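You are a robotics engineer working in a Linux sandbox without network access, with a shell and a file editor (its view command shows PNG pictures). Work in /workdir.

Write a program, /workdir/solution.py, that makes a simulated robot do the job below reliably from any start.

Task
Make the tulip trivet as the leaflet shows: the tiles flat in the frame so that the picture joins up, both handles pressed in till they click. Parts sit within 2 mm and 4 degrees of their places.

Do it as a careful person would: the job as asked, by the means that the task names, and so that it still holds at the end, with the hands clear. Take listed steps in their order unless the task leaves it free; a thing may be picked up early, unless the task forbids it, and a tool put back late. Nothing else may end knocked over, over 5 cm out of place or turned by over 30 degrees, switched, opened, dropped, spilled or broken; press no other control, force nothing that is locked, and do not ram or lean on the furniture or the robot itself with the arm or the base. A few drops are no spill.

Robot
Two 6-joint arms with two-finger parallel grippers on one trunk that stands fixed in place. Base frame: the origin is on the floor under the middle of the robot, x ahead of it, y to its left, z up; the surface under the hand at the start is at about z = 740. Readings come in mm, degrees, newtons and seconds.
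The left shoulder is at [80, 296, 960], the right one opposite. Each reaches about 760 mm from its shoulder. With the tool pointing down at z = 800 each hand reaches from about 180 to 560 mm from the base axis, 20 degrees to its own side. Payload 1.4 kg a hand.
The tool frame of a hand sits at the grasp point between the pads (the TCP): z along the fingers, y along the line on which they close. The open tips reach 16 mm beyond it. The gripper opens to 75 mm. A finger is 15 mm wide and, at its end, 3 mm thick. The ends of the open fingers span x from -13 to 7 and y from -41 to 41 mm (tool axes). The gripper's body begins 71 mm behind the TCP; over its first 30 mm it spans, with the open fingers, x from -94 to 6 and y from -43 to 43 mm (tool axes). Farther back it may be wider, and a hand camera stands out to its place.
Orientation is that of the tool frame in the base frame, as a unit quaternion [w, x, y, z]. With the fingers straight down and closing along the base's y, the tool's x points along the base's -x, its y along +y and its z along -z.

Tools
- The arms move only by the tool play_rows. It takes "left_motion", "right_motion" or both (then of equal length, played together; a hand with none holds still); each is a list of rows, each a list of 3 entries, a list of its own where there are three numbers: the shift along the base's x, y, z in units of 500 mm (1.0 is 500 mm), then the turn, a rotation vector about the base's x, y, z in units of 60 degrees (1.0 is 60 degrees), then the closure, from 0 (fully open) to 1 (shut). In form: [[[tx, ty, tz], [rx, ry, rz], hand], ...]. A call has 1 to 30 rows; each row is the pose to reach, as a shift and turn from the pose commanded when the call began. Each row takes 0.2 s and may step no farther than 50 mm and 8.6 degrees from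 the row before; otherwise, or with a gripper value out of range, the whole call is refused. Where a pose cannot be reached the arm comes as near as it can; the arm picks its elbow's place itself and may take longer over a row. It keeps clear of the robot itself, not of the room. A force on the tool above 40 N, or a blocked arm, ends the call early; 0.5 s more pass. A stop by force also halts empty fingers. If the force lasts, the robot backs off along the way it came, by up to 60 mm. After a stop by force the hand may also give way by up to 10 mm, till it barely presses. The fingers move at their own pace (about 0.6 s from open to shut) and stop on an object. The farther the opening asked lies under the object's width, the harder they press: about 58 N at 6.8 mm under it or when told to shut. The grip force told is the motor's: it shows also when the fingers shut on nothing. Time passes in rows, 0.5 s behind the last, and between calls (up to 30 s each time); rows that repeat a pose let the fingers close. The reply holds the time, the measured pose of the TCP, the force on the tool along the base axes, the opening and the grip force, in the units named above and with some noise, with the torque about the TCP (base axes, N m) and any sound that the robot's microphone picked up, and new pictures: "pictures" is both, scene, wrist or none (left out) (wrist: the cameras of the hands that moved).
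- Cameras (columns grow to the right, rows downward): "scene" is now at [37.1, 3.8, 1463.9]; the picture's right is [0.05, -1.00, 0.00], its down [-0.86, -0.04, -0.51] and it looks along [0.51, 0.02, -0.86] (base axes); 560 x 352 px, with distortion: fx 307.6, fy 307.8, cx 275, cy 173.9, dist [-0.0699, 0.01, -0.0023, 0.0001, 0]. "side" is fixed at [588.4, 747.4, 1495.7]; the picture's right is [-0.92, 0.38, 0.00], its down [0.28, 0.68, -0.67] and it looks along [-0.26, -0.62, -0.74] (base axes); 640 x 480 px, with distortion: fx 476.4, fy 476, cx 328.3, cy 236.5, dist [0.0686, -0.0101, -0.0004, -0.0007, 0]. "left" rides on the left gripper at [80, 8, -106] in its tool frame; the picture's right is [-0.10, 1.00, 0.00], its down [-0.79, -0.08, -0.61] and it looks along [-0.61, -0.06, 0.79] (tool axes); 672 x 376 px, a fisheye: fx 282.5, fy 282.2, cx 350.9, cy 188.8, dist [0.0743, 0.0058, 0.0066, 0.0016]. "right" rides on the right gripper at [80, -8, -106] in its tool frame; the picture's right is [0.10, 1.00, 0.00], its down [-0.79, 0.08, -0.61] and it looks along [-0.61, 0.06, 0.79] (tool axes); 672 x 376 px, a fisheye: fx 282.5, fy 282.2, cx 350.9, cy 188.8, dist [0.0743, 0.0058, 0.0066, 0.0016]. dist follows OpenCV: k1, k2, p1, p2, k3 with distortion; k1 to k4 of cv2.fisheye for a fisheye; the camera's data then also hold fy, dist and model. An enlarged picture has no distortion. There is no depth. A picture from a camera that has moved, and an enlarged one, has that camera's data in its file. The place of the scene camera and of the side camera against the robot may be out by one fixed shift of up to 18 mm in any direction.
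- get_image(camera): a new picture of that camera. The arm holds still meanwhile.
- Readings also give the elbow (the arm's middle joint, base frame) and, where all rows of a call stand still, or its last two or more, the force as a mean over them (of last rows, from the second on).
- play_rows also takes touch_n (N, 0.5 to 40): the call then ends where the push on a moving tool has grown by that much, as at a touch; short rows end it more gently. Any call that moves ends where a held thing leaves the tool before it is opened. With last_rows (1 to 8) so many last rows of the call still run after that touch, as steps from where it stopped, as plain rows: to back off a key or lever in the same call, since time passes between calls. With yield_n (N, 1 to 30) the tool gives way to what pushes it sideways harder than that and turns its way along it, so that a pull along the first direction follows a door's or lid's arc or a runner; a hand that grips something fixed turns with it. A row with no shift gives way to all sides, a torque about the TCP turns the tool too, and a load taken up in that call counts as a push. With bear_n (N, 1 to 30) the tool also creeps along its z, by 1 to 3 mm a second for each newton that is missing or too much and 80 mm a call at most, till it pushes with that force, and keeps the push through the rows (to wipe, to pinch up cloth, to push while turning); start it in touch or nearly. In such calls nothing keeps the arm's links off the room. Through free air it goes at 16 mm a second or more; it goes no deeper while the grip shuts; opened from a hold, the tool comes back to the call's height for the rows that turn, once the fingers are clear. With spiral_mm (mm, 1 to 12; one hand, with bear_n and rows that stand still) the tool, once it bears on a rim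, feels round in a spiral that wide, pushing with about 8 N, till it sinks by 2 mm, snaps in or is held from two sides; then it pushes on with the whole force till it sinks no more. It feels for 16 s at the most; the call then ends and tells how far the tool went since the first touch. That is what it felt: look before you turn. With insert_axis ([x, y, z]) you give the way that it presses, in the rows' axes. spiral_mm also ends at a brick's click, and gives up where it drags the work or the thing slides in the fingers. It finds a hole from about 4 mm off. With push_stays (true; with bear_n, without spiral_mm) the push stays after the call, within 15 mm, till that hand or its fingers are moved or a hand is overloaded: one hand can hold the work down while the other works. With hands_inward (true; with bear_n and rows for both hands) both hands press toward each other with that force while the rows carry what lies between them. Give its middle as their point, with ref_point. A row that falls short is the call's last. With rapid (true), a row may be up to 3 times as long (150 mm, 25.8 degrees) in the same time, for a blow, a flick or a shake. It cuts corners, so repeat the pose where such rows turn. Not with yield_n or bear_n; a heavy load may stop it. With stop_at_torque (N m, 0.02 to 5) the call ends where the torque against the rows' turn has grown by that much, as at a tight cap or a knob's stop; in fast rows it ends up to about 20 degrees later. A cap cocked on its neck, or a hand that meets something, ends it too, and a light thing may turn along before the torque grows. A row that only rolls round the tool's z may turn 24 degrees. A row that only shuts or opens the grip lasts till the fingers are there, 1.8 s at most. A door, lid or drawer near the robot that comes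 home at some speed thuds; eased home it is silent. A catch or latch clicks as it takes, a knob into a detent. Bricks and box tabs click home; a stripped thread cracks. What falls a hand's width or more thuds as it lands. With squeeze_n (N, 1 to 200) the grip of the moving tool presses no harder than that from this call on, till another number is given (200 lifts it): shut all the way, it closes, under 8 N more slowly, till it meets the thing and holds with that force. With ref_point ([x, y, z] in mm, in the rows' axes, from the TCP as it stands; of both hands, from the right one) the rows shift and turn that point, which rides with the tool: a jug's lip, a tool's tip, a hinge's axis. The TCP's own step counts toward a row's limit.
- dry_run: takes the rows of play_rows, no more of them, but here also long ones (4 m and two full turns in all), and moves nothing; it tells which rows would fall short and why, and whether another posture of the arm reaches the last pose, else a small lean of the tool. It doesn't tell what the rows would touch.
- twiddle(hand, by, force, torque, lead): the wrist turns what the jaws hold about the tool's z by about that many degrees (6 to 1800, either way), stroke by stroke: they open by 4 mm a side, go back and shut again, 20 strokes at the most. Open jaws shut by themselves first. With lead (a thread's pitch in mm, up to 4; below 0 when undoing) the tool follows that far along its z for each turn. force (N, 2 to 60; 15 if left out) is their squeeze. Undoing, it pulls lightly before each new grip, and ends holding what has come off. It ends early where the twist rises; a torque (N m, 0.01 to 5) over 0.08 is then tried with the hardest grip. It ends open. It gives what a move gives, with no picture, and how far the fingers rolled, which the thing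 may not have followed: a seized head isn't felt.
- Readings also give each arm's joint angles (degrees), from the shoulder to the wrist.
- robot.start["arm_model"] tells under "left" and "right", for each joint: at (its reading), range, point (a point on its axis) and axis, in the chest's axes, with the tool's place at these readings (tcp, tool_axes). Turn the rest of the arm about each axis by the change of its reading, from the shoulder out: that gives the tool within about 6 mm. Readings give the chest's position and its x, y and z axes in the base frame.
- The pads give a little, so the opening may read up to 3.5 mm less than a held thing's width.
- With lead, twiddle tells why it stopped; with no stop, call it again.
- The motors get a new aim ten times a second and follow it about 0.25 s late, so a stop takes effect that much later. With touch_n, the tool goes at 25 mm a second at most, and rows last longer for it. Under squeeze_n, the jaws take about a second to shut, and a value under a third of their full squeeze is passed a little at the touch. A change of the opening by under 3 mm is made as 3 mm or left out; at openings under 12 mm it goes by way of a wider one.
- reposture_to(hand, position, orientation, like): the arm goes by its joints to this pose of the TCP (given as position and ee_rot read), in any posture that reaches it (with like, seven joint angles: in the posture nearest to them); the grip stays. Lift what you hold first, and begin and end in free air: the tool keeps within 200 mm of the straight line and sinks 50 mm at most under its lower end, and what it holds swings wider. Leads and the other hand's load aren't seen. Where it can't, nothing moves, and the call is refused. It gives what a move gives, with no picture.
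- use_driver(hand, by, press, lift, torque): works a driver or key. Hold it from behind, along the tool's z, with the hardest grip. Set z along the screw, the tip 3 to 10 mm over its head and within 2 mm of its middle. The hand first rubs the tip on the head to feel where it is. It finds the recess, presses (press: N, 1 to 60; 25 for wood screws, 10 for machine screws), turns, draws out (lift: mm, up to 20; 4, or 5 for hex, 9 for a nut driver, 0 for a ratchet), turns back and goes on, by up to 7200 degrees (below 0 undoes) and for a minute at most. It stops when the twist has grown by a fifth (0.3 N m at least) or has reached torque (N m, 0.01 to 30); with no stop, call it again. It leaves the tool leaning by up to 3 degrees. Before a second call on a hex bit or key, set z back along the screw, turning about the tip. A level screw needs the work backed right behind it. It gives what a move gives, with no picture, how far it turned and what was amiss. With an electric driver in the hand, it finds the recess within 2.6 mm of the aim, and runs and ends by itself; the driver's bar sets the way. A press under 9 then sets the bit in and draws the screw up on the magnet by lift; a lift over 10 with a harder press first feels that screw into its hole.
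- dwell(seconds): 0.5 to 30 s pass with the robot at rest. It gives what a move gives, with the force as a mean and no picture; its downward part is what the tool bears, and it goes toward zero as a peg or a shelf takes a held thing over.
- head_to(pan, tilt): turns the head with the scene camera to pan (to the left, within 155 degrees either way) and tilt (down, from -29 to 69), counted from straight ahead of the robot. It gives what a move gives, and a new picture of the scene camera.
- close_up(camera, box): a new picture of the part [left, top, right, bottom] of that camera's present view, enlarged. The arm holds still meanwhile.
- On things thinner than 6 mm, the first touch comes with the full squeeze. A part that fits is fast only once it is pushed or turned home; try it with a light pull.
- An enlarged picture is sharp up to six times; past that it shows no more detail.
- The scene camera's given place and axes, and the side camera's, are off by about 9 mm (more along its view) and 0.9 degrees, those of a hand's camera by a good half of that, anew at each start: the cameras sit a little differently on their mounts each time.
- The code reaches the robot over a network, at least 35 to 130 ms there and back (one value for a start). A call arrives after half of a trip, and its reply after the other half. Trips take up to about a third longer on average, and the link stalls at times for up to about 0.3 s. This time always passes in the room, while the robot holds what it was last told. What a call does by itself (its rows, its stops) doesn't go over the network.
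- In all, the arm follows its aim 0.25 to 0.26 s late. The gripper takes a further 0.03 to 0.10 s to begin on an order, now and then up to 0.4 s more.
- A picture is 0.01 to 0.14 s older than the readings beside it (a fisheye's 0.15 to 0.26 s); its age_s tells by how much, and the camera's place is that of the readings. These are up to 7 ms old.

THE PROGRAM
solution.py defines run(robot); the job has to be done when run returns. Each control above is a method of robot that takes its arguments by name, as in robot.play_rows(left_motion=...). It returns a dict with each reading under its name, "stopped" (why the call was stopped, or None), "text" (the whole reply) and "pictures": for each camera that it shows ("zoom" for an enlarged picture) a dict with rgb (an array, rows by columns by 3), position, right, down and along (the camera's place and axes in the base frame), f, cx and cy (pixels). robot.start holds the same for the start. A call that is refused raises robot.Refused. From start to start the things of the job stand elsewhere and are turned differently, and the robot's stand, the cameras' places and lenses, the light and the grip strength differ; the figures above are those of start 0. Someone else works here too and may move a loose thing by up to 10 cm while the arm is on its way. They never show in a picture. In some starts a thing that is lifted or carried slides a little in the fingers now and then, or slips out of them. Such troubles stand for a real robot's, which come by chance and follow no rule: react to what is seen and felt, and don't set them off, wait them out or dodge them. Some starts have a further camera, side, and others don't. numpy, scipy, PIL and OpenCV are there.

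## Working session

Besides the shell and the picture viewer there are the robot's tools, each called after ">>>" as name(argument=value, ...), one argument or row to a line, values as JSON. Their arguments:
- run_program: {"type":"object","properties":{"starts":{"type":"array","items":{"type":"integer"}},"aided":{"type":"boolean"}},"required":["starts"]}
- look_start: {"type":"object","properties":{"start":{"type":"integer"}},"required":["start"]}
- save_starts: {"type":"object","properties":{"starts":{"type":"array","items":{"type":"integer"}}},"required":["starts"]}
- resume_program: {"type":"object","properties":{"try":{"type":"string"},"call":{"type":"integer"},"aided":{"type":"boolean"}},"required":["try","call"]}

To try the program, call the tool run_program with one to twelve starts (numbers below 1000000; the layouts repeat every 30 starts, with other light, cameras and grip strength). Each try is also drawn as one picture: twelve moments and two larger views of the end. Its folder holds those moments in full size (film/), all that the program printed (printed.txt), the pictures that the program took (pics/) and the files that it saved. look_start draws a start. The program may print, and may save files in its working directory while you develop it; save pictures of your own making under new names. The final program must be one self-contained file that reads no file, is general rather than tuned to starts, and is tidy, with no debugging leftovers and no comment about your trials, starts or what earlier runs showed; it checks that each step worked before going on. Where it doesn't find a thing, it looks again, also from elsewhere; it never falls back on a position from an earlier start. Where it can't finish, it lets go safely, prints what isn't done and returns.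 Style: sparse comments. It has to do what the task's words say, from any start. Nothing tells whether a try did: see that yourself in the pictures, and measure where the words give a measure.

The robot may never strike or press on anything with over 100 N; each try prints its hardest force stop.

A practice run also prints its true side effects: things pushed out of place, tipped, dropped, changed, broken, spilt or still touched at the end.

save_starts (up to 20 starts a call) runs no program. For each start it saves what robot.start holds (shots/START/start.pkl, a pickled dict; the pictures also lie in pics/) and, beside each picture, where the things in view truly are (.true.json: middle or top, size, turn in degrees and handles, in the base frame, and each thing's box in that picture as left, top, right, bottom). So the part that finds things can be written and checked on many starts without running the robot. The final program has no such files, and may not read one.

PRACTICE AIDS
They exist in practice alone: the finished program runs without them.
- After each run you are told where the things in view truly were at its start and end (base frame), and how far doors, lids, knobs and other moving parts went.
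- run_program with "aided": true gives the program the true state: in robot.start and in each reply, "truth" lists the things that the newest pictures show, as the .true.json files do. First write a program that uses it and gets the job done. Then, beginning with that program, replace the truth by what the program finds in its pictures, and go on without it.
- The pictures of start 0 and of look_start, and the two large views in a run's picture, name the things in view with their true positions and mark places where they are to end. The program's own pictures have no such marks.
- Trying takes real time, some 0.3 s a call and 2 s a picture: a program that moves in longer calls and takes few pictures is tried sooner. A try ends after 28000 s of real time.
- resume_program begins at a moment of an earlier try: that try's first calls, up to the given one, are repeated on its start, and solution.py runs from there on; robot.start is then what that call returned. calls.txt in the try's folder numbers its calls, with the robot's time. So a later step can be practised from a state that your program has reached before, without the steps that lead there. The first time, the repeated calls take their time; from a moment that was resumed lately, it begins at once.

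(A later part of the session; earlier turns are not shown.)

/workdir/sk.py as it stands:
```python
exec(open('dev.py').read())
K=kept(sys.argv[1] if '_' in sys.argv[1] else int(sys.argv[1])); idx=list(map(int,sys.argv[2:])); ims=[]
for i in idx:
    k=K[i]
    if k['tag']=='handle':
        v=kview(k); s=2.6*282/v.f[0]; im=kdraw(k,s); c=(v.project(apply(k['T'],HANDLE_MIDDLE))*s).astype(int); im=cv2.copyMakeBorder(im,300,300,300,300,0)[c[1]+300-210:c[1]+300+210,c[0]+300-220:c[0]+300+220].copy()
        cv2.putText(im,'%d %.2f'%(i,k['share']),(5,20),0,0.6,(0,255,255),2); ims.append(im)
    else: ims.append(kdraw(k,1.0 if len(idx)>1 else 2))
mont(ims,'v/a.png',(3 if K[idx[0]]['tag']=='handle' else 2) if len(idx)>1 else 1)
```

>>> run_program(
  starts=[13,3,15,16,17,18],
  aided=true,
)

```text
start 13: the program ran to its end; ended at 910 s after 410 calls; force stops 0; side effects: none; picture: runs/026_start13/film.png
truly, at the start (base frame, mm): yellow tulip tile middle [565.0, -269.0, 758.0], turned -49.0 degrees; red tulip tile middle [447.0, 264.0, 758.0], turned 149.0 degrees; purple tulip tile middle [617.0, 358.0, 758.0], turned 55.0 degrees; two-leaf tile middle [433.0, -196.0, 758.0], turned -122.0 degrees; stem tile middle [579.0, -149.0, 758.0], turned 90.0 degrees; one-leaf tile middle [573.0, 235.0, 758.0], turned 0.0 degrees; brass handle middle [534.0, 410.0, 753.0], turned 97.0 degrees; brass handle middle [460.0, -342.0, 754.0], turned -71.0 degrees; trivet frame middle [528.0, 30.0, 760.0], turned -90.0 degrees; kit board middle [528.0, 30.0, 752.0], turned -90.0 degrees
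truly, at the end (base frame, mm): yellow tulip tile middle [557.0, 88.0, 767.0], turned -90.0 degrees; red tulip tile middle [556.0, 30.0, 767.0], turned -90.0 degrees; purple tulip tile middle [557.0, -29.0, 767.0], turned -90.0 degrees; two-leaf tile middle [499.0, 88.0, 767.0], turned -90.0 degrees; stem tile middle [498.0, 30.0, 767.0], turned -90.0 degrees; one-leaf tile middle [499.0, -28.0, 767.0], turned -90.0 degrees; brass handle middle [528.0, -81.0, 779.0], turned 90.0 degrees; brass handle middle [528.0, 141.0, 779.0], turned -90.0 degrees
SEAT purple tulip right 0 [-0.16 -0.81 -0.29] -> [3.3 0.02 2.50] [-0.25 -5.3 -0.46] False
DRAG purple tulip 4 [-5.8 -0.04 -0.00] [0.08 0.11 0.57] [0.07 -0.11 -0.06] False
Room for purple tulip [32.3 -57.8 21.1]
DRAG purple tulip 4 [-5.8 -0.37 -0.00] [0.54 -0.40 0.40] [-0.07 0.01 -0.14] False
Room for purple tulip [32.6 -58.2 20.9]
DRAG purple tulip 4 [-6.1 0.30 -0.00] [0.79 -0.33 0.09] [0.08 -0.13 -0.19] False
Room for purple tulip [32.4 -58.1 21.0]
DRAG purple tulip 4 [-5.9 0.25 -0.00] [0.27 -0.51 0.46] [-0.07 -0.03 -0.25] False
Room for purple tulip [32.0 -58.1 20.9]
DRAG purple tulip 4 [-5.5 0.27 -0.00] [-1.65 -0.40 -1.97] [0.22 5.4 0.42] True
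SEAT two-leaf left 0 [0.16 0.16 0.58] -> [-2.82 0.01 2.63] [-0.04 6.1 -0.18] False
DRAG two-leaf 1 [5.3 -0.02 -0.00] [2.99 -0.70 -2.15] [0.33 -5.8 0.47] True
The trivet is made.
End: calls 410 real 913 cpu 56

start 3: the program ran to its end; ended at 1205 s after 522 calls; force stops 0; side effects: none; picture: runs/026_start3/film.png
truly, at the start (base frame, mm): yellow tulip tile middle [572.0, -411.0, 758.0], turned 16.0 degrees; red tulip tile middle [365.0, 114.0, 754.0], turned -102.0 degrees; purple tulip tile middle [585.0, 194.0, 756.0], turned -124.0 degrees; two-leaf tile middle [553.0, -503.0, 755.0], turned -128.0 degrees; stem tile middle [585.0, -297.0, 756.0], turned 101.0 degrees; one-leaf tile middle [523.0, 85.0, 758.0], turned 0.0 degrees; brass handle middle [419.0, 258.0, 753.0], turned 88.0 degrees; brass handle middle [440.0, -470.0, 758.0], turned -175.0 degrees; trivet frame middle [478.0, -120.0, 760.0], turned -90.0 degrees; kit board middle [478.0, -120.0, 752.0], turned -90.0 degrees
truly, at the end (base frame, mm): yellow tulip tile middle [506.0, -63.0, 767.0], turned -90.0 degrees; red tulip tile middle [507.0, -120.0, 767.0], turned -91.0 degrees; purple tulip tile middle [506.0, -179.0, 767.0], turned -90.0 degrees; two-leaf tile middle [449.0, -63.0, 767.0], turned -90.0 degrees; stem tile middle [448.0, -121.0, 767.0], turned -90.0 degrees; one-leaf tile middle [449.0, -178.0, 767.0], turned -90.0 degrees; brass handle middle [478.0, -231.0, 779.0], turned 90.0 degrees; brass handle middle [478.0, -9.0, 779.0], turned -90.0 degrees
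SEAT yellow tulip right 0 [0.80 0.34 0.73] -> [3.2 4.0 5.4] [0.01 0.04 -0.17] False
DRAG yellow tulip 4 [-4.8 -6.0 -0.00] [-0.61 -0.84 0.42] [0.18 0.01 0.36] False
SEAT purple tulip right 0 [-0.20 0.45 -0.74] -> [3.2 3.2 5.6] [-0.25 0.22 0.03] False
DRAG purple tulip 4 [-4.9 -5.0 -0.00] [-3.5 -3.5 -4.1] [0.25 -0.48 -0.41] True
  143 stopped in row 6 (right hand): the held thing left the tool; the commanded pose is now the None
Setback: the stem slipped out
  161 stopped in row 6 (right hand): the held thing left the tool; the commanded pose is now the None
Setback: the stem slipped out
SEAT stem right 0 [0.00 -0.70 -0.65] -> [0.81 0.75 3.3] [5.2 -0.17 1.17] False
DRAG stem 0 [-2.65 -2.44 -0.00] [0.23 -0.67 0.64] [0.06 0.11 0.00] False
Room for stem [-28.4 1.51 20.5]
DRAG stem 4 [-1.64 -3.8 -0.00] [-0.09 -0.67 0.32] [0.57 -0.04 0.33] False
Room for stem [-29.1 0.70 21.6]
DRAG stem 0 [0.29 -3.2 -0.00] [0.41 -2.66 -1.53] [-5.1 0.06 -1.54] True
SEAT one-leaf right 0 [0.52 -0.66 -0.29] -> [-0.90 -6.4 5.5] [-0.43 0.01 5.8] False
DRAG one-leaf 2 [1.25 8.8 -0.00] [-2.16 6.3 -1.26] [-0.25 6.1 -3.7] False
Room for one-leaf [-31.2 -58.4 20.6]
DRAG one-leaf 4 [4.7 0.81 -0.00] [2.96 0.98 -2.04] [-0.24 -5.9 -2.30] True
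Setback: the fingers do not get round the second handle
Setback: the fingers do not get round the second handle
The trivet is made.
End: calls 522 real 1175 cpu 105

start 15: the program ran to its end; ended at 734 s after 334 calls; force stops 0; side effects: none; picture: runs/026_start15/film.png
truly, at the start (base frame, mm): yellow tulip tile middle [529.0, -242.0, 758.0], turned 127.0 degrees; red tulip tile middle [443.0, 319.0, 758.0], turned 33.0 degrees; purple tulip tile middle [534.0, 375.0, 758.0], turned -180.0 degrees; two-leaf tile middle [401.0, -107.0, 758.0], turned 87.0 degrees; stem tile middle [573.0, -148.0, 758.0], turned 178.0 degrees; one-leaf tile middle [564.0, 298.0, 758.0], turned 173.0 degrees; brass handle middle [516.0, 445.0, 759.0], turned -121.0 degrees; brass handle middle [498.0, -76.0, 759.0], turned -99.0 degrees
truly, at the end (base frame, mm): yellow tulip tile middle [507.0, 138.0, 767.0], turned -90.0 degrees; red tulip tile middle [507.0, 80.0, 767.0], turned -90.0 degrees; purple tulip tile middle [507.0, 21.0, 767.0], turned -90.0 degrees; two-leaf tile middle [449.0, 139.0, 767.0], turned -90.0 degrees; stem tile middle [449.0, 80.0, 767.0], turned -89.0 degrees; one-leaf tile middle [448.0, 22.0, 767.0], turned -90.0 degrees; brass handle middle [478.0, -31.0, 779.0], turned 90.0 degrees; brass handle middle [478.0, 191.0, 779.0], turned -90.0 degrees
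SEAT purple tulip left 0 [0.25 -0.22 0.91] -> [-0.41 0.71 1.98] [-0.09 5.6 -2.50] False
DRAG purple tulip 3 [1.65 -2.88 -0.00] [1.46 -1.25 -1.66] [-0.01 -5.5 2.26] True
SEAT stem right 1 [-0.05 -0.60 -0.77] -> [0.90 -1.21 2.81] [-5.7 -0.12 2.36] False
DRAG stem 4 [-2.39 3.2 -0.00] [-0.48 1.16 -1.53] [5.7 0.32 -1.78] True
The trivet is made.
End: calls 334 real 754 cpu 46

start 16: the program ran to its end; ended at 1318 s after 535 calls; force stops 0; side effects: none; picture: runs/026_start16/film.png
truly, at the start (base frame, mm): yellow tulip tile middle [506.0, -347.0, 758.0], turned -44.0 degrees; red tulip tile middle [412.0, 208.0, 758.0], turned -2.0 degrees; purple tulip tile middle [545.0, 349.0, 758.0], turned 151.0 degrees; two-leaf tile middle [433.0, -230.0, 758.0], turned -90.0 degrees; stem tile middle [537.0, -208.0, 758.0], turned -55.0 degrees; one-leaf tile middle [568.0, 196.0, 758.0], turned -72.0 degrees; brass handle middle [443.0, 346.0, 755.0], turned 132.0 degrees; brass handle middle [373.0, -338.0, 753.0], turned 165.0 degrees; trivet frame middle [478.0, -20.0, 760.0], turned -90.0 degrees; kit board middle [478.0, -20.0, 752.0], turned -90.0 degrees; leaflet middle [728.0, -82.0, 873.0], turned -91.0 degrees
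truly, at the end (base frame, mm): yellow tulip tile middle [507.0, 39.0, 767.0], turned -90.0 degrees; red tulip tile middle [507.0, -18.0, 767.0], turned -90.0 degrees; purple tulip tile middle [507.0, -78.0, 767.0], turned -90.0 degrees; two-leaf tile middle [449.0, 39.0, 767.0], turned -90.0 degrees; stem tile middle [449.0, -19.0, 767.0], turned -90.0 degrees; one-leaf tile middle [449.0, -77.0, 767.0], turned -90.0 degrees; brass handle middle [319.0, -7.0, 746.0], turned 121.0 degrees; brass handle middle [372.0, -338.0, 753.0], turned 164.0 degrees
  27 stopped in row 8 (left hand): the held thing left the tool; the commanded pose is now the  None
Setback: the red tulip slipped out
Setback: the yellow tulip is not where it was
Setback: the yellow tulip is not where it was
SEAT yellow tulip left 0 [-0.70 0.12 -2.14] -> [-1.58 0.29 4.0] [1.65 5.5 -3.9] False
DRAG yellow tulip 3 [4.0 -0.74 -0.00] [0.05 -0.58 0.27] [-0.16 -0.21 0.27] False
  200 stopped in row 7 (right hand): the held thing left the tool; the commanded pose is now the None
Setback: the purple tulip slipped out
Setback: the stem is not where it was
Setback: the fingers do not get round the stem
Setback: the fingers do not get round the stem
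  294 stopped in row 14 (right hand): the held thing left the tool; the commanded pose is now th None
Setback: the stem slipped out
Setback: the fingers do not get round the two-leaf
SEAT two-leaf right 0 [0.06 0.18 1.80] -> [0.80 -1.54 2.67] [-5.1 -0.29 2.23] False
DRAG two-leaf 4 [-1.95 3.8 -0.00] [-0.01 0.15 0.44] [-0.05 -0.04 -0.02] False
Room for two-leaf [-28.6 56.9 21.5]
DRAG two-leaf 1 [-1.09 3.5 -0.00] [-0.27 1.10 -2.13] [6.1 -0.51 -1.71] True
SEAT one-leaf left 0 [-0.14 0.58 0.61] -> [1.31 -0.11 3.4] [-5.7 -1.11 3.7] False
DRAG one-leaf 0 [-3.8 0.32 -0.00] [-0.25 -0.55 0.62] [0.20 -0.13 -0.11] False
Setback: the hands do not meet
Setback: the first handle cannot be handed over as it is held
Setback: the first handle cannot be handed over as it is held
Not done: first handle, second handle
End: calls 535 real 1244 cpu 180

start 17: the program ran to its end; ended at 938 s after 436 calls; force stops 0; side effects: none; picture: runs/026_start17/film.png
truly, at the start (base frame, mm): yellow tulip tile middle [385.0, -375.0, 758.0], turned -134.0 degrees; red tulip tile middle [387.0, 236.0, 758.0], turned -93.0 degrees; purple tulip tile middle [518.0, 265.0, 758.0], turned -38.0 degrees; two-leaf tile middle [518.0, -401.0, 755.0], turned -112.0 degrees; stem tile middle [547.0, -237.0, 758.0], turned -68.0 degrees; one-leaf tile middle [566.0, 166.0, 758.0], turned -151.0 degrees; brass handle middle [448.0, 340.0, 759.0], turned 90.0 degrees; brass handle middle [481.0, -238.0, 759.0], turned -14.0 degrees; trivet frame middle [478.0, -20.0, 760.0], turned -90.0 degrees; kit board middle [478.0, -20.0, 752.0], turned -90.0 degrees
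truly, at the end (base frame, mm): yellow tulip tile middle [508.0, 38.0, 767.0], turned -90.0 degrees; red tulip tile middle [508.0, -21.0, 767.0], turned -90.0 degrees; purple tulip tile middle [508.0, -79.0, 767.0], turned -90.0 degrees; two-leaf tile middle [450.0, 37.0, 767.0], turned -90.0 degrees; stem tile middle [450.0, -21.0, 767.0], turned -91.0 degrees; one-leaf tile middle [449.0, -79.0, 767.0], turned -90.0 degrees; brass handle middle [479.0, -132.0, 779.0], turned 90.0 degrees; brass handle middle [479.0, 90.0, 779.0], turned -90.0 degrees
SEAT two-leaf right 0 [0.08 0.64 -0.46] -> [0.04 3.3 2.82] [5.7 0.20 1.99] False
DRAG two-leaf 4 [-0.07 -5.8 -0.00] [0.15 -0.73 0.46] [0.04 0.05 0.18] False
Room for two-leaf [-29.2 60.7 21.8]
DRAG two-leaf 4 [0.29 -5.2 -0.00] [0.36 -1.03 0.59] [-0.05 0.00 0.11] False
Room for two-leaf [-29.1 60.5 21.7]
DRAG two-leaf 4 [0.25 -5.0 -0.00] [0.46 -0.93 0.82] [0.12 0.22 0.02] False
Room for two-leaf [-29.1 60.2 21.7]
DRAG two-leaf 4 [0.32 -4.7 -0.00] [0.49 -0.98 0.57] [0.32 0.12 0.07] False
Room for two-leaf [-29.1 60.0 21.7]
DRAG two-leaf 4 [0.29 -4.5 -0.00] [0.49 -1.00 0.61] [0.04 0.09 -0.12] False
Room for two-leaf [-29.3 59.8 21.7]
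DRAG two-leaf 3 [0.62 -4.3 -0.00] [0.54 -0.74 0.55] [-0.02 0.06 -0.09] False
Setback: the two-leaf does not go in
Room for two-leaf [-29.3 60.5 21.8]
DRAG two-leaf 4 [0.65 -5.0 -0.00] [0.25 -0.18 0.25] [-0.03 -0.10 -0.16] False
Room for two-leaf [-29.2 60.2 21.9]
DRAG two-leaf 4 [0.40 -4.7 -0.00] [0.16 -0.27 0.17] [0.05 -0.15 -0.21] False
Room for two-leaf [-29.2 59.9 21.6]
DRAG two-leaf 4 [0.38 -4.3 -0.00] [0.01 -0.72 0.16] [-0.06 0.16 -0.37] False
Room for two-leaf [-29.3 59.2 21.5]
DRAG two-leaf 4 [0.87 -3.6 -0.00] [-0.11 -0.90 0.10] [-0.00 -0.05 -0.29] False
Room for two-leaf [-29.2 59.1 21.4]
DRAG two-leaf 3 [0.62 -3.5 -0.00] [0.14 -1.85 -2.13] [-5.6 -0.06 -1.86] True
The trivet is made.
End: calls 436 real 957 cpu 60

start 18: the program ran to its end; ended at 879 s after 415 calls; force stops 0; side effects: none; picture: runs/026_start18/film.png
truly, at the start (base frame, mm): yellow tulip tile middle [516.0, -397.0, 756.0], turned -113.0 degrees; red tulip tile middle [385.0, 193.0, 758.0], turned 113.0 degrees; purple tulip tile middle [593.0, 331.0, 753.0], turned -82.0 degrees; two-leaf tile middle [387.0, -208.0, 758.0], turned 99.0 degrees; stem tile middle [523.0, -230.0, 758.0], turned -180.0 degrees; one-leaf tile middle [517.0, 196.0, 758.0], turned -79.0 degrees; brass handle middle [492.0, 343.0, 758.0], turned -138.0 degrees; brass handle middle [489.0, -306.0, 759.0], turned 5.0 degrees; trivet frame middle [478.0, -20.0, 760.0], turned -90.0 degrees; kit board middle [478.0, -20.0, 752.0], turned -90.0 degrees; leaflet middle [725.0, -116.0, 873.0], turned -84.0 degrees
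truly, at the end (base frame, mm): yellow tulip tile middle [507.0, 39.0, 767.0], turned -90.0 degrees; red tulip tile middle [507.0, -19.0, 767.0], turned -90.0 degrees; purple tulip tile middle [507.0, -78.0, 767.0], turned -90.0 degrees; two-leaf tile middle [449.0, 40.0, 767.0], turned -90.0 degrees; stem tile middle [449.0, -18.0, 767.0], turned -90.0 degrees; one-leaf tile middle [449.0, -77.0, 767.0], turned -90.0 degrees; brass handle middle [478.0, -130.0, 779.0], turned 90.0 degrees; brass handle middle [478.0, 92.0, 779.0], turned -90.0 degrees
SEAT yellow tulip right 0 [-0.48 -0.02 0.60] -> [2.48 -0.39 2.73] [-0.01 -5.7 2.44] False
DRAG yellow tulip 4 [-4.9 0.78 -0.00] [-0.40 -0.59 0.42] [0.34 -0.06 -0.05] False
SEAT two-leaf right 0 [-0.27 -0.52 0.26] -> [-3.2 -5.2 5.8] [0.01 0.01 -0.03] False
DRAG two-leaf 2 [4.5 7.4 -0.00] [4.4 4.5 -4.6] [-0.18 0.03 -0.10] True
SEAT one-leaf left 0 [0.00 0.62 -2.34] -> [-2.86 0.39 2.35] [-0.10 6.0 -1.41] False
DRAG one-leaf 4 [5.3 -0.72 -0.00] [3.9 0.41 -1.92] [0.24 -5.7 1.22] True
Setback: the hands do not meet
The trivet is made.
End: calls 415 real 928 cpu 62
```

```bash
cd /workdir && grep -v ' kit \| spot' runs/026_start17/log.txt | grep -m2 -B9 DRAG | cut -c1-150; grep -v ' kit \| spot' runs/026_start13/log.txt | grep -m1 -B9 DRAG | cut -c1-150;  grep -v ' kit \| spot' runs/026_start18/log.txt | grep -m1 -B9 DRAG | cut -c1-150; grep -v ' kit \| spot' runs/026_start16/log.txt | grep -m1 -B7 'DRAG one' | cut -c1-150
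```

```text
135  76 plan two-leaf right 0.57 22.00 lean 14.99 [0.00 0.00 3.8] False
136  76   go right [1.87 0.64 3.1] [0.37 -0.44 -0.22] [0.02 -0.38 -0.79 0.09 -0.13 -0.18] False
137  78 plan two-leaf right 0.34 22.00 lean 15.11 [0.00 0.00 3.8] False
138  78   go right [0.70 0.23 1.61] [-0.18 -0.25 -0.04] [0.05 -0.25 -0.77 0.18 -0.11 -0.12] False
140  78   drag [-0.93 -3.5 0.00] [0.90 1.30 7.2]
141  78   drag [-1.35 -2.79 0.00] [4.3 5.4 9.6]
142  78   drag [-1.31 -2.35 0.00] [4.2 5.2 9.3]
143  78   drag [-1.03 -1.99 0.00] [5.0 5.4 9.6]
144  78   drag [-0.79 -1.56 0.00] [3.3 6.0 9.0]
148  80 DRAG two-leaf 4 [-0.07 -5.8 -0.00] [0.15 -0.73 0.46] [0.04 0.05 0.18] False
--
148  80 plan two-leaf right 0.39 22.00 lean 15.08 [0.00 0.00 3.8] False
149  80   go right [-0.24 0.00 0.59] [-0.01 0.02 0.31] [0.02 -0.23 -0.64 0.06 0.02 -0.11] False
150  82 plan two-leaf right 0.33 22.00 lean 15.26 [0.00 0.00 3.8] False
151  82   go right [-0.00 -0.25 -0.34] [0.02 0.01 0.03] [0.02 -0.22 -0.61 0.02 -0.02 -0.22] False
153  82   drag [-0.69 -2.80 0.00] [2.20 3.0 9.5]
154  82   drag [-1.21 -2.05 0.00] [2.40 3.5 10.3]
155  82   drag [-1.23 -2.04 0.00] [2.80 3.8 8.8]
156  82   drag [-1.20 -1.64 0.00] [4.3 5.3 10.0]
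157  82   drag [-1.02 -1.31 0.00] [4.2 4.7 9.3]
161  84 DRAG two-leaf 4 [0.29 -5.2 -0.00] [0.36 -1.03 0.59] [-0.05 0.00 0.11] False
127  66 plan purple tulip right 1.33 22.00 lean 33.27 [0.00 0.00 5.0] False
128  66   go right [1.22 0.28 2.70] [0.05 -0.43 -0.21] [-0.01 -0.33 -0.56 -0.43 -0.20 -0.02] False
129  68 plan purple tulip right 1.29 22.00 lean 33.45 [0.00 0.00 5.0] False
130  68   go right [2.14 1.28 2.69] [0.27 -0.27 -0.22] [-0.02 -0.26 -0.50 -0.42 -0.09 0.03] False
132  68   drag [-2.93 -1.01 0.00] [2.40 0.00 8.0]
133  68   drag [-2.86 -1.30 0.00] [5.8 2.20 10.0]
134  68   drag [-2.32 -1.52 0.00] [4.7 2.60 8.1]
135  68   drag [-1.85 -1.19 0.00] [6.1 2.30 8.7]
136  68   drag [-1.42 -1.11 0.00] [6.3 2.70 7.6]
140  70 DRAG purple tulip 4 [-5.8 -0.04 -0.00] [0.08 0.11 0.57] [0.07 -0.11 -0.06] False
 73  36 plan yellow tulip left 1.00 22.00 lean 5.65 [0.00 0.00 2.45] False
 77  36   go left [1.31 -0.09 1.00] [-0.38 -0.31 0.02] [0.11 -0.34 -0.29 -0.19 -0.08 -0.27] False
 78  38 plan yellow tulip left 0.02 22.00 lean 5.71 [0.00 0.00 2.45] False
 79  38   go left [1.61 0.06 0.68] [-0.27 -0.33 -0.11] [0.06 -0.23 -0.42 0.02 0.00 -0.23] False
 81  38   drag [-1.82 0.29 0.00] [3.0 -1.20 8.4]
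 82  38   drag [-1.60 1.20 0.00] [6.3 -2.80 9.9]
 83  38   drag [-1.25 1.15 0.00] [6.5 -2.20 9.3]
 84  38   drag [-1.43 0.30 0.00] [6.9 -3.0 9.9]
 85  38   drag [-1.06 0.81 0.00] [7.3 -2.60 10.9]
 89  40 DRAG yellow tulip 4 [-4.9 0.78 -0.00] [-0.40 -0.59 0.42] [0.34 -0.06 -0.05] False
397 176   at hover [-0.14 0.58 0.61] [-0.02 -0.14 0.03] [-43.9 61.3 53.2 45.9 -12.7 -38.5]
400 178 SEAT one-leaf left 0 [-0.14 0.58 0.61] -> [1.31 -0.11 3.4] [-5.7 -1.11 3.7] False
400 178 plan one-leaf left 0.56 22.00 lean 19.84 [0.00 0.00 3.8] False
401 178   go left [-0.37 -0.06 -1.71] [0.15 0.24 -0.07] [0.08 -1.53 0.12 -0.63 -0.48 -0.09] False
402 180 plan one-leaf left 0.34 22.00 lean 20.19 [0.00 0.00 3.8] False
403 180   go left [3.4 -3.7 7.3] [-0.87 -0.74 0.00] [0.09 -1.68 0.28 -0.74 -0.45 -0.08] False
405 180   drag [0.54 -0.09 0.00] [0.50 -0.90 8.3]
408 182 DRAG one-leaf 0 [-3.8 0.32 -0.00] [-0.25 -0.55 0.62] [0.20 -0.13 -0.11] False
```

```bash
cd /workdir && awk '$1<=110' runs/026_start16/log.txt | grep -v '  go ' | cut -c1-150 | head -90
```

```text
  5   0   base [0.32 17.5 0.00] [0.00 0.00 -0.29]
  5   0 survey {'yellow': ([29.0, -328.0, 9.0], 1), 'red tu': ([-66.0, 228.0, 9.0], 0), 'purple': ([68.0, 370.0, 9.0], 0), 'two-le': ([-45.0, -210.0, 
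  8   0   mount left 0.92 [-0.03 2.84 1.86] [0.15 -0.33 0.14]
  8   1   kit left 0.97 [19.9 7.9 -0.26] [1.25 3.4 0.56] [0.18 0.19 0.20 0.04 0.09 0.03]
 10   2   kit left 0.99 [-0.03 2.84 -1.77] [0.38 0.11 -0.06] [0.17 0.30 0.30 0.05 0.09 0.05]
 12   3   kit left 0.93 [-0.70 -1.19 0.28] [0.07 -0.21 -0.22] [0.20 0.13 0.31 0.06 0.10 0.05]
 12   4   errors left [-0.26 -0.17 0.51 3.4 0.38 0.69 36.4 4.2 -1.90 0.96 0.42 0.99 -0.38 -0.35 -0.57 0.16 0.07 -0.09 -0.14]
 16   4   mount right 0.93 [8.7 5.9 -4.5] [0.30 -0.38 0.32]
 16   5   kit right 0.98 [22.4 8.2 1.18] [0.08 -4.3 1.26] [0.19 0.17 0.19 0.04 0.08 0.04]
 18   6   kit right 0.99 [1.06 -2.32 -1.52] [-0.55 0.33 -0.22] [0.17 0.36 0.31 0.07 0.09 0.06]
 20   7   kit right 0.97 [-0.51 1.36 0.52] [0.01 -0.25 0.24] [0.21 0.15 0.33 0.05 0.10 0.06]
 20   8   errors right [0.51 -0.49 0.16 -3.6 -0.92 0.80 8.1 4.8 -0.78 1.05 0.42 0.90 -0.35 -0.27 0.63 0.30 -0.02 -0.11 0.14]
 20   8 plan red tulip left 3.57 67.00 lean 19.72 [0.00 0.00 -2.64] False
 23   8   kit left 0.96 [1.05 -0.05 -0.08] [-0.18 -0.14 -0.04] [0.16 0.15 0.13 0.03 0.06 0.04]
 23  10   spot red tulip 0.96 [-0.19 -0.25 1.00] [-0.41 -0.39 -0.21]
 23  10 plan red tulip left 2.63 67.00 lean 20.12 [0.00 0.00 -2.64] False
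 25  10   kit left 0.89 [0.39 0.17 0.26] [-0.10 0.20 -0.17] [0.17 0.20 0.12 0.03 0.06 0.05]
 25  12   spot red tulip 0.93 [0.15 -0.15 -0.06] [0.15 0.25 0.03]
 25  12   at grip [0.47 0.12 -0.08] [-0.37 -0.01 -0.16]
 26  12   gripped 53.30 21.90
 26  12 Offset red tulip [-1.21 3.3 1.50 0.00 0.00 0.00]
 27  12   reply play_rows stopped in row 8 (left hand): the held thing left the tool; the commanded pose is now the measured one
 27  12 setback: the red tulip slipped out
 34  12   base [0.10 0.00 0.00] [0.00 0.00 -0.01]
 34  12 survey {'yellow': ([29.0, -328.0, 9.0], 1), 'red tu': ([-62.0, 226.0, 9.0], 0), 'purple': ([68.0, 370.0, 9.0], 0), 'two-le': ([-45.0, -210.0, 
 34  12 plan red tulip left 4.07 67.00 lean 19.72 [0.00 0.00 -2.64] False
 36  12   kit left 0.95 [-0.07 0.12 -0.04] [0.05 -0.22 0.01] [0.15 0.15 0.13 0.03 0.06 0.04]
 36  14   spot red tulip 0.96 [-0.51 -0.22 1.38] [-0.31 -0.33 -0.14]
 36  14 plan red tulip left 3.10 67.00 lean 20.06 [0.00 0.00 -2.64] False
 38  14   kit left 0.89 [0.15 0.18 0.33] [-0.05 0.25 -0.08] [0.18 0.23 0.15 0.03 0.06 0.05]
 38  16   spot red tulip 0.92 [0.22 -0.34 -0.11] [0.11 0.28 0.00]
 38  16   at grip [-1.16 0.19 0.33] [-0.01 0.02 -0.07]
 39  16   gripped 53.30 21.90
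 43  16   kit left 0.96 [-0.60 0.02 2.22] [-0.08 -0.64 -0.02] [0.10 0.12 0.09 0.04 0.07 0.05]
 43  18   spot red tulip 0.95 [-0.34 -0.05 0.03] [0.12 0.05 -0.18]
 51  18   kit left 0.95 [-0.34 0.07 -0.03] [0.09 -0.02 0.04] [0.09 0.12 0.09 0.04 0.07 0.05]
 51  20   spot red tulip 0.94 [0.00 -0.00 0.01] [0.09 0.02 -0.05]
 51  20   at hover [0.57 -0.41 0.49] [-0.16 -0.21 -0.07] [-34.1 66.5 43.1 54.9 -17.1 -54.2]
 54  20   kit left 0.95 [-0.57 1.10 -2.31] [-0.09 0.20 0.08] [0.17 0.15 0.13 0.04 0.10 0.04]
 54  22   spot red tulip 0.98 [-0.02 0.31 0.85] [0.51 -0.04 -0.38]
 54  22 seat red tulip left 0 [0.57 -0.41 0.49] -> [-0.02 0.31 0.85] [0.51 -0.04 -0.38] True
 54  22 plan yellow tulip right 4.53 67.00 lean 10.41 [0.00 0.00 -3.6] True
 58  22   kit right 0.94 [0.48 -0.89 3.3] [0.15 0.02 -0.01] [2.30 1.16 0.31 0.76 1.02 0.75]
 58  24   spot yellow tulip 0.97 [-0.51 0.87 1.34] [-0.48 0.66 -0.46]
 58  24 plan yellow tulip right 3.59 67.00 lean 10.27 [0.00 0.00 -3.6] True
 60  24   kit right 0.87 [-1.45 -0.13 -0.55] [0.24 -0.04 0.14] [1.34 0.75 0.24 0.52 0.68 0.70]
 60  26   spot yellow tulip 0.91 [0.24 -0.13 -0.16] [-0.14 -0.07 -0.14]
 60  26   at grip [-1.12 0.22 -3.3] [0.60 0.47 0.47]
 63  26   kit right 0.92 [-0.18 0.67 0.16] [0.42 0.09 0.26] [1.33 0.72 0.22 0.51 0.66 0.68]
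 63  28   spot yellow tulip 0.92 [-0.06 0.32 -0.06] [0.20 -0.04 0.26]
 63  28   at grip [1.27 0.51 -0.28] [-0.01 0.08 0.05]
 64  28   gripped 53.30 21.00
 68  28   kit right 0.77 [-1.42 0.68 -3.8] [-0.21 -0.23 -0.05] [0.06 0.29 0.32 0.07 0.14 0.04]
 68  30   spot yellow tulip 0.89 [-0.57 -0.43 0.08] [0.08 -0.13 -0.10]
 71  30 plan yellow tulip left 1.52 67.00 lean 20.00 [0.00 0.00 -2.64] False
 77  30   kit left 0.97 [-0.46 -0.70 -0.31] [-0.07 0.73 0.17] [0.14 0.43 0.39 0.09 0.18 0.05]
 77  32   spot yellow tulip 0.84 [0.42 -2.35 0.56] [0.09 0.74 0.07]
 77  32 plan yellow tulip left 0.55 67.00 lean 20.52 [0.00 0.00 -2.64] False
 79  32   kit left 0.95 [-0.18 1.19 0.17] [0.41 -0.35 -0.01] [0.05 0.58 0.24 0.08 0.20 0.04]
 79  34   spot yellow tulip 0.66 [-0.51 -0.43 -0.31] [-1.42 -0.17 0.14]
 79  34   at grip [2.02 -2.28 2.57] [1.35 -0.30 -0.27]
 82  34   kit left 0.89 [-0.02 -2.94 0.43] [0.29 0.30 -0.20] [0.06 1.36 0.25 0.08 0.32 0.04]
 82  36   spot yellow tulip 0.60 [-0.53 -0.70 -0.62] [0.79 1.08 0.63]
 82  36 setback: the yellow tulip is not where it was
 90  36   base [0.06 0.18 0.00] [0.00 0.00 -0.02]
 94  36   base [2.88 -2.01 0.00] [0.00 0.00 0.01]
 98  36   base [1.10 3.2 0.00] [0.00 0.00 -0.00]
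102  36   base [-1.67 -0.35 0.00] [0.00 0.00 -0.01]
102  36 survey {'purple': ([68.0, 370.0, 9.0], 0), 'two-le': ([-45.0, -210.0, 10.0], 0), 'stem': ([61.0, -189.0, 8.0], 0), 'one-le': ([90.0, 216.0, 10
102  36 plan yellow tulip left 2.02 67.00 lean 20.85 [0.00 0.00 -2.64] False
105  36   kit left 0.91 [0.74 -1.18 0.49] [-0.39 0.64 0.16] [0.19 0.46 0.45 0.11 0.21 0.05]
105  38   spot yellow tulip 0.87 [4.7 0.13 -9.4] [-1.00 -1.43 -0.35]
105  38 plan yellow tulip left 1.22 67.00 lean 20.31 [0.00 0.00 -2.64] False
107  38   kit left 0.90 [-0.76 0.92 -0.25] [0.02 -0.08 0.06] [0.07 0.96 0.23 0.14 0.33 0.05]
107  40   spot yellow tulip 0.60 [-1.10 -1.20 -1.16] [-1.07 0.80 0.39]
107  40 setback: the yellow tulip is not where it was
```

```bash
cd /workdir && python3 sk.py 026_start16 31 33 35 39; grep -v '  go \|  kit' runs/026_start16/log.txt | awk '$1>=205 && $1<=345' | grep -B5 setback | cut -c1-150
```

```text
227  96 seat purple tulip right 1 [-0.95 0.43 -1.31] -> [-0.18 0.05 -0.28] [-0.33 0.04 -0.26] True
227  96 plan stem right 1.42 67.00 lean 20.23 [0.00 0.00 -2.64] False
229  98   spot stem 0.97 [-0.75 -0.62 0.80] [-0.20 0.18 -0.03]
229  98 plan stem right 0.44 67.00 lean 19.97 [0.00 0.00 -2.64] False
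231 100   spot stem 0.16 [3.6 -3.3 0.38] [-6.2 7.4 -0.25]
231 100 setback: the stem is not where it was
--
246 106   at grip [-2.05 -0.06 -2.59] [-0.33 0.52 -0.00]
250 108   spot stem 0.93 [-0.15 0.08 0.10] [-0.05 -0.04 0.01]
250 108   at grip [0.25 -0.03 -2.69] [-0.13 0.27 0.09]
254 110   spot stem 0.93 [0.00 0.18 -0.05] [0.08 -0.08 0.00]
254 110   at grip [-0.03 -0.75 -2.64] [-0.06 0.04 -0.00]
254 110 setback: the fingers do not get round the stem
--
270 116   at grip [0.78 1.00 -2.81] [0.15 0.20 -0.18]
274 118   spot stem 0.93 [-0.04 0.10 -0.01] [-0.03 -0.03 -0.03]
274 118   at grip [-0.95 -0.62 -2.79] [-0.02 0.48 -0.13]
278 120   spot stem 0.93 [0.05 -0.14 -0.20] [0.02 0.17 0.06]
278 120   at grip [1.44 0.23 -2.78] [0.05 -0.01 -0.11]
278 120 setback: the fingers do not get round the stem
--
292 126   spot stem 0.88 [-0.24 1.02 -0.44] [-0.02 -0.25 -0.19]
292 126   at grip [-1.08 -0.16 -1.01] [0.29 -0.03 0.27]
293 126   gripped 53.30 20.60
293 126 Offset stem [1.03 1.09 1.50 0.00 0.00 -3.0]
294 126   reply play_rows stopped in row 14 (right hand): the held thing left the tool; the commanded pose is now the measured one
294 126 setback: the stem slipped out
--
324 142   at grip [-3.1 -0.09 -1.91] [0.03 -1.20 0.00]
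328 144   spot two-leaf 0.94 [-0.27 -0.09 0.07] [0.00 0.08 -0.10]
328 144   at grip [-3.5 0.74 -2.38] [-0.03 -1.25 -0.18]
332 146   spot two-leaf 0.93 [0.21 0.13 0.04] [-0.03 -0.02 0.01]
332 146   at grip [-3.1 0.17 -2.40] [-0.10 -1.25 0.04]
332 146 setback: the fingers do not get round the two-leaf
```

View /workdir/v/a.png

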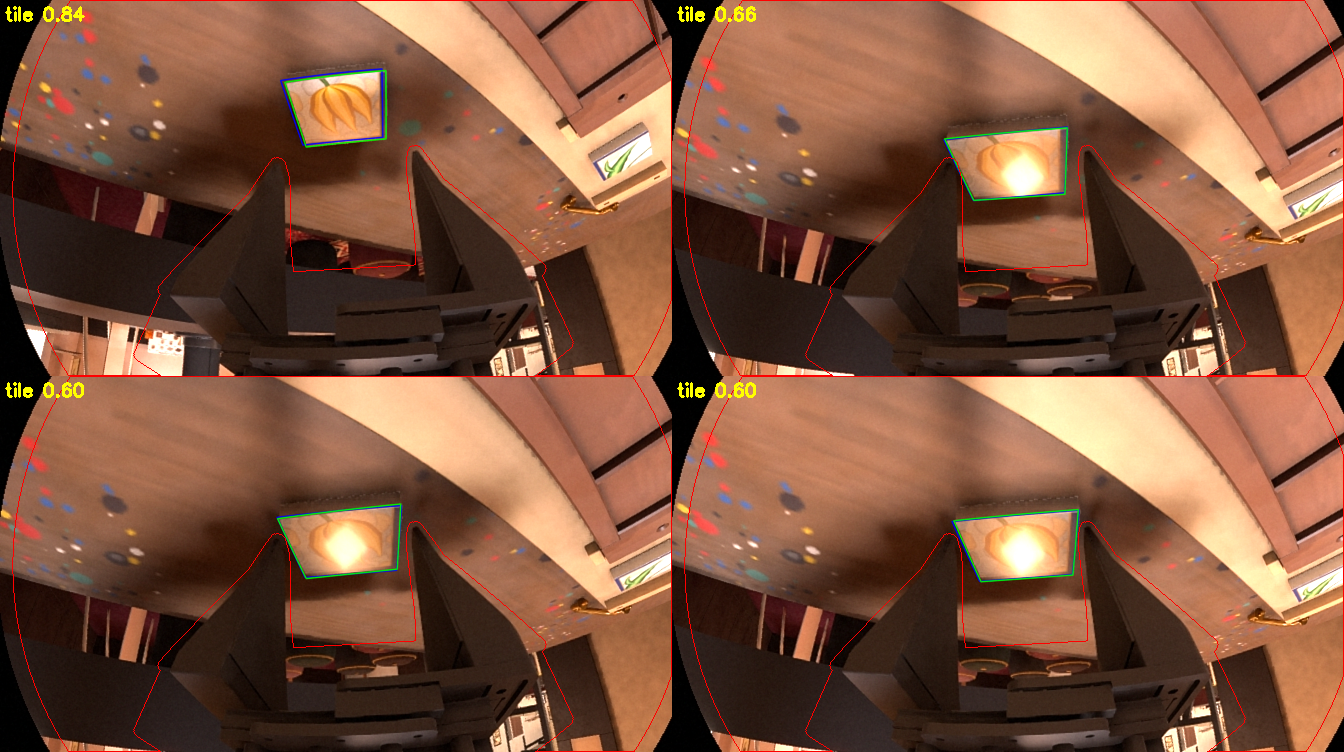

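```bash
cd /workdir && grep '  go right\|reply\|setback' runs/026_start16/log.txt | awk '$1>=192 && $1<=335' | cut -c1-130 | awk 'NR<=44 || NR%3==0' | head -60; python3 sk.py 026_start16 99 109
```

```text
193  78   go right [-0.25 -0.37 -0.11] [-0.59 -0.32 0.04] [0.12 -1.98 0.80 -0.14 0.01 -1.19] False
195  80   go right [-0.04 -1.27 -0.34] [-0.34 -0.25 0.17] [0.01 -2.00 0.84 -0.21 0.28 -1.12] False
197  82   go right [-0.45 -0.80 0.41] [-0.21 0.18 0.21] [-0.01 -1.97 0.77 -0.21 0.44 -1.18] False
200  84   reply play_rows stopped in row 7 (right hand): the held thing left the tool; the commanded pose is now the measured one
200  84 setback: the purple tulip slipped out
210  84   go right [-2.14 -0.14 7.6] [0.95 -0.06 -1.20] [0.00 -1.98 0.84 -0.41 0.44 -1.28] True
211  84   go right [0.90 0.40 -0.87] [-0.16 -0.13 0.37] [0.00 -1.98 0.84 -0.41 0.44 -1.28] False
213  86   go right [0.48 -0.34 -0.48] [-0.38 -0.05 -0.10] [-0.01 -2.00 0.98 -0.48 0.52 -1.43] False
217  88   go right [0.17 1.20 -2.20] [1.61 0.73 0.04] [-0.03 -2.00 1.11 -0.60 0.64 -1.38] False
219  90   go right [0.46 0.38 0.72] [1.26 0.28 0.29] [0.17 -2.00 1.14 -0.49 -0.10 -1.37] False
220  90   go right [-1.13 0.68 -2.27] [0.66 0.40 -0.06] [0.33 -1.90 1.00 -0.32 -0.67 -1.49] False
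221  90   go right [-0.37 0.39 -0.33] [0.28 0.18 0.10] [0.39 -1.93 0.85 -0.18 -0.97 -1.43] False
223  92   go right [-0.38 0.46 -0.45] [0.30 -0.03 -0.05] [0.41 -1.94 0.84 -0.18 -1.12 -1.45] False
228  96   go right [0.21 -0.62 -0.13] [-0.79 0.49 -0.06] [0.42 -1.87 0.67 -0.01 -1.21 -1.41] False
230  98   go right [0.37 -0.04 0.05] [-0.42 0.58 0.08] [0.35 -2.00 1.17 -0.50 -0.92 -1.40] False
231 100 setback: the stem is not where it was
239 100   go right [-0.73 0.11 -1.48] [-0.36 0.40 -0.17] [0.31 -2.00 1.73 -1.06 -0.80 -1.44] False
241 102   go right [-2.27 -0.28 -2.99] [-0.36 0.73 0.06] [0.25 -2.00 1.85 -1.20 -0.63 -1.35] False
243 104   go right [-2.00 -0.08 -2.67] [-0.20 0.63 -0.06] [0.21 -2.00 1.94 -1.42 -0.52 -1.37] False
244 104   go right [-0.11 -0.09 -2.58] [-0.11 0.28 0.06] [0.18 -2.00 2.00 -1.58 -0.46 -1.33] False
245 104   go right [-1.99 -0.17 -2.83] [-0.29 0.48 0.02] [0.17 -2.00 2.00 -1.63 -0.43 -1.36] False
247 106   go right [0.53 -0.83 -2.39] [0.01 0.15 0.05] [0.14 -2.00 1.97 -1.68 -0.33 -1.35] False
248 106   go right [-0.57 1.03 -2.37] [0.16 0.07 0.07] [0.18 -2.00 2.00 -1.68 -0.36 -1.42] False
249 106   go right [0.13 0.02 -2.54] [-0.16 0.33 0.04] [0.16 -2.00 1.92 -1.52 -0.43 -1.40] False
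251 108   go right [-0.84 0.06 -2.47] [-0.08 0.54 -0.01] [0.14 -2.00 2.00 -1.63 -0.38 -1.41] False
252 108   go right [0.15 -0.34 -2.45] [-0.19 0.14 -0.08] [0.13 -2.00 2.00 -1.81 -0.37 -1.39] False
253 108   go right [0.05 -0.68 -2.51] [0.07 -0.02 0.10] [0.12 -2.00 2.00 -1.77 -0.29 -1.38] False
254 110 setback: the fingers do not get round the stem
262 110   go right [-0.61 0.09 -5.3] [-0.04 0.71 -0.16] [0.16 -2.00 1.94 -1.60 -0.34 -1.45] False
263 110   go right [0.88 0.39 -4.1] [0.03 0.13 -0.19] [0.17 -2.00 2.00 -1.73 -0.36 -1.39] False
265 112   go right [0.45 -0.06 -3.7] [-0.05 0.45 -0.19] [0.16 -2.00 2.00 -1.62 -0.37 -1.31] False
267 114   go right [0.55 -0.13 -2.91] [-0.16 0.10 -0.03] [0.17 -2.00 2.00 -1.79 -0.36 -1.24] False
268 114   go right [1.36 -0.15 -2.56] [0.10 -0.06 0.24] [0.16 -2.00 2.00 -1.75 -0.30 -1.22] False
269 114   go right [1.34 0.89 -2.73] [-0.03 0.14 -0.13] [0.19 -2.00 2.00 -1.66 -0.35 -1.34] False
271 116   go right [1.09 -0.12 -3.1] [0.05 0.05 0.06] [0.15 -2.00 2.00 -1.74 -0.34 -1.26] False
272 116   go right [0.79 -0.65 -3.1] [0.10 0.19 0.18] [0.17 -2.00 2.00 -1.68 -0.36 -1.29] False
273 116   go right [-0.81 -0.32 -2.57] [-0.03 0.39 -0.18] [0.23 -2.00 2.00 -1.69 -0.43 -1.41] False
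275 118   go right [0.75 -0.12 -2.99] [0.10 0.16 -0.25] [0.24 -2.00 2.00 -1.76 -0.44 -1.35] False
276 118   go right [1.54 1.48 -2.75] [-0.24 0.03 0.07] [0.27 -2.00 2.00 -1.75 -0.47 -1.27] False
277 118   go right [1.05 -0.02 -3.1] [0.14 0.29 -0.02] [0.18 -2.00 2.00 -1.78 -0.37 -1.22] False
278 120 setback: the fingers do not get round the stem
286 120   go right [1.85 0.30 -4.8] [0.82 -1.24 0.06] [0.21 -2.00 2.00 -1.90 -0.45 -1.24] False
287 120   go right [3.3 0.83 -3.1] [0.72 -1.70 0.08] [0.21 -2.00 2.00 -1.90 -0.45 -1.24] False
289 122   go right [-0.20 0.59 -2.10] [-0.14 -0.21 0.37] [0.21 -2.00 2.00 -1.90 -0.45 -1.24] False
291 124   go right [-0.18 0.34 -1.95] [0.17 -0.02 0.04] [0.17 -2.00 1.84 -1.64 -0.44 -1.37] False
303 126   go right [-0.79 -1.79 4.1] [-0.24 -0.94 -0.97] [0.18 -2.00 1.77 -1.47 -0.51 -1.36] True
310 132   go right [0.82 0.66 1.12] [0.51 0.04 -0.54] [0.27 -1.92 1.71 -1.39 -0.74 -1.43] False
317 136   go right [-2.08 0.21 -0.75] [0.13 -1.41 -0.13] [0.37 -1.60 1.21 -0.87 -1.17 -1.19] False
322 140   go right [-3.6 0.45 -2.25] [-0.17 -1.13 -0.33] [0.37 -1.60 1.21 -0.87 -1.17 -1.19] False
326 142   go right [-3.7 0.57 -2.81] [-0.04 -1.20 -0.13] [0.37 -1.60 1.21 -0.87 -1.17 -1.19] False
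330 144   go right [-2.96 1.05 -2.12] [-0.05 -1.13 -0.06] [0.37 -1.60 1.21 -0.87 -1.17 -1.19] False
```

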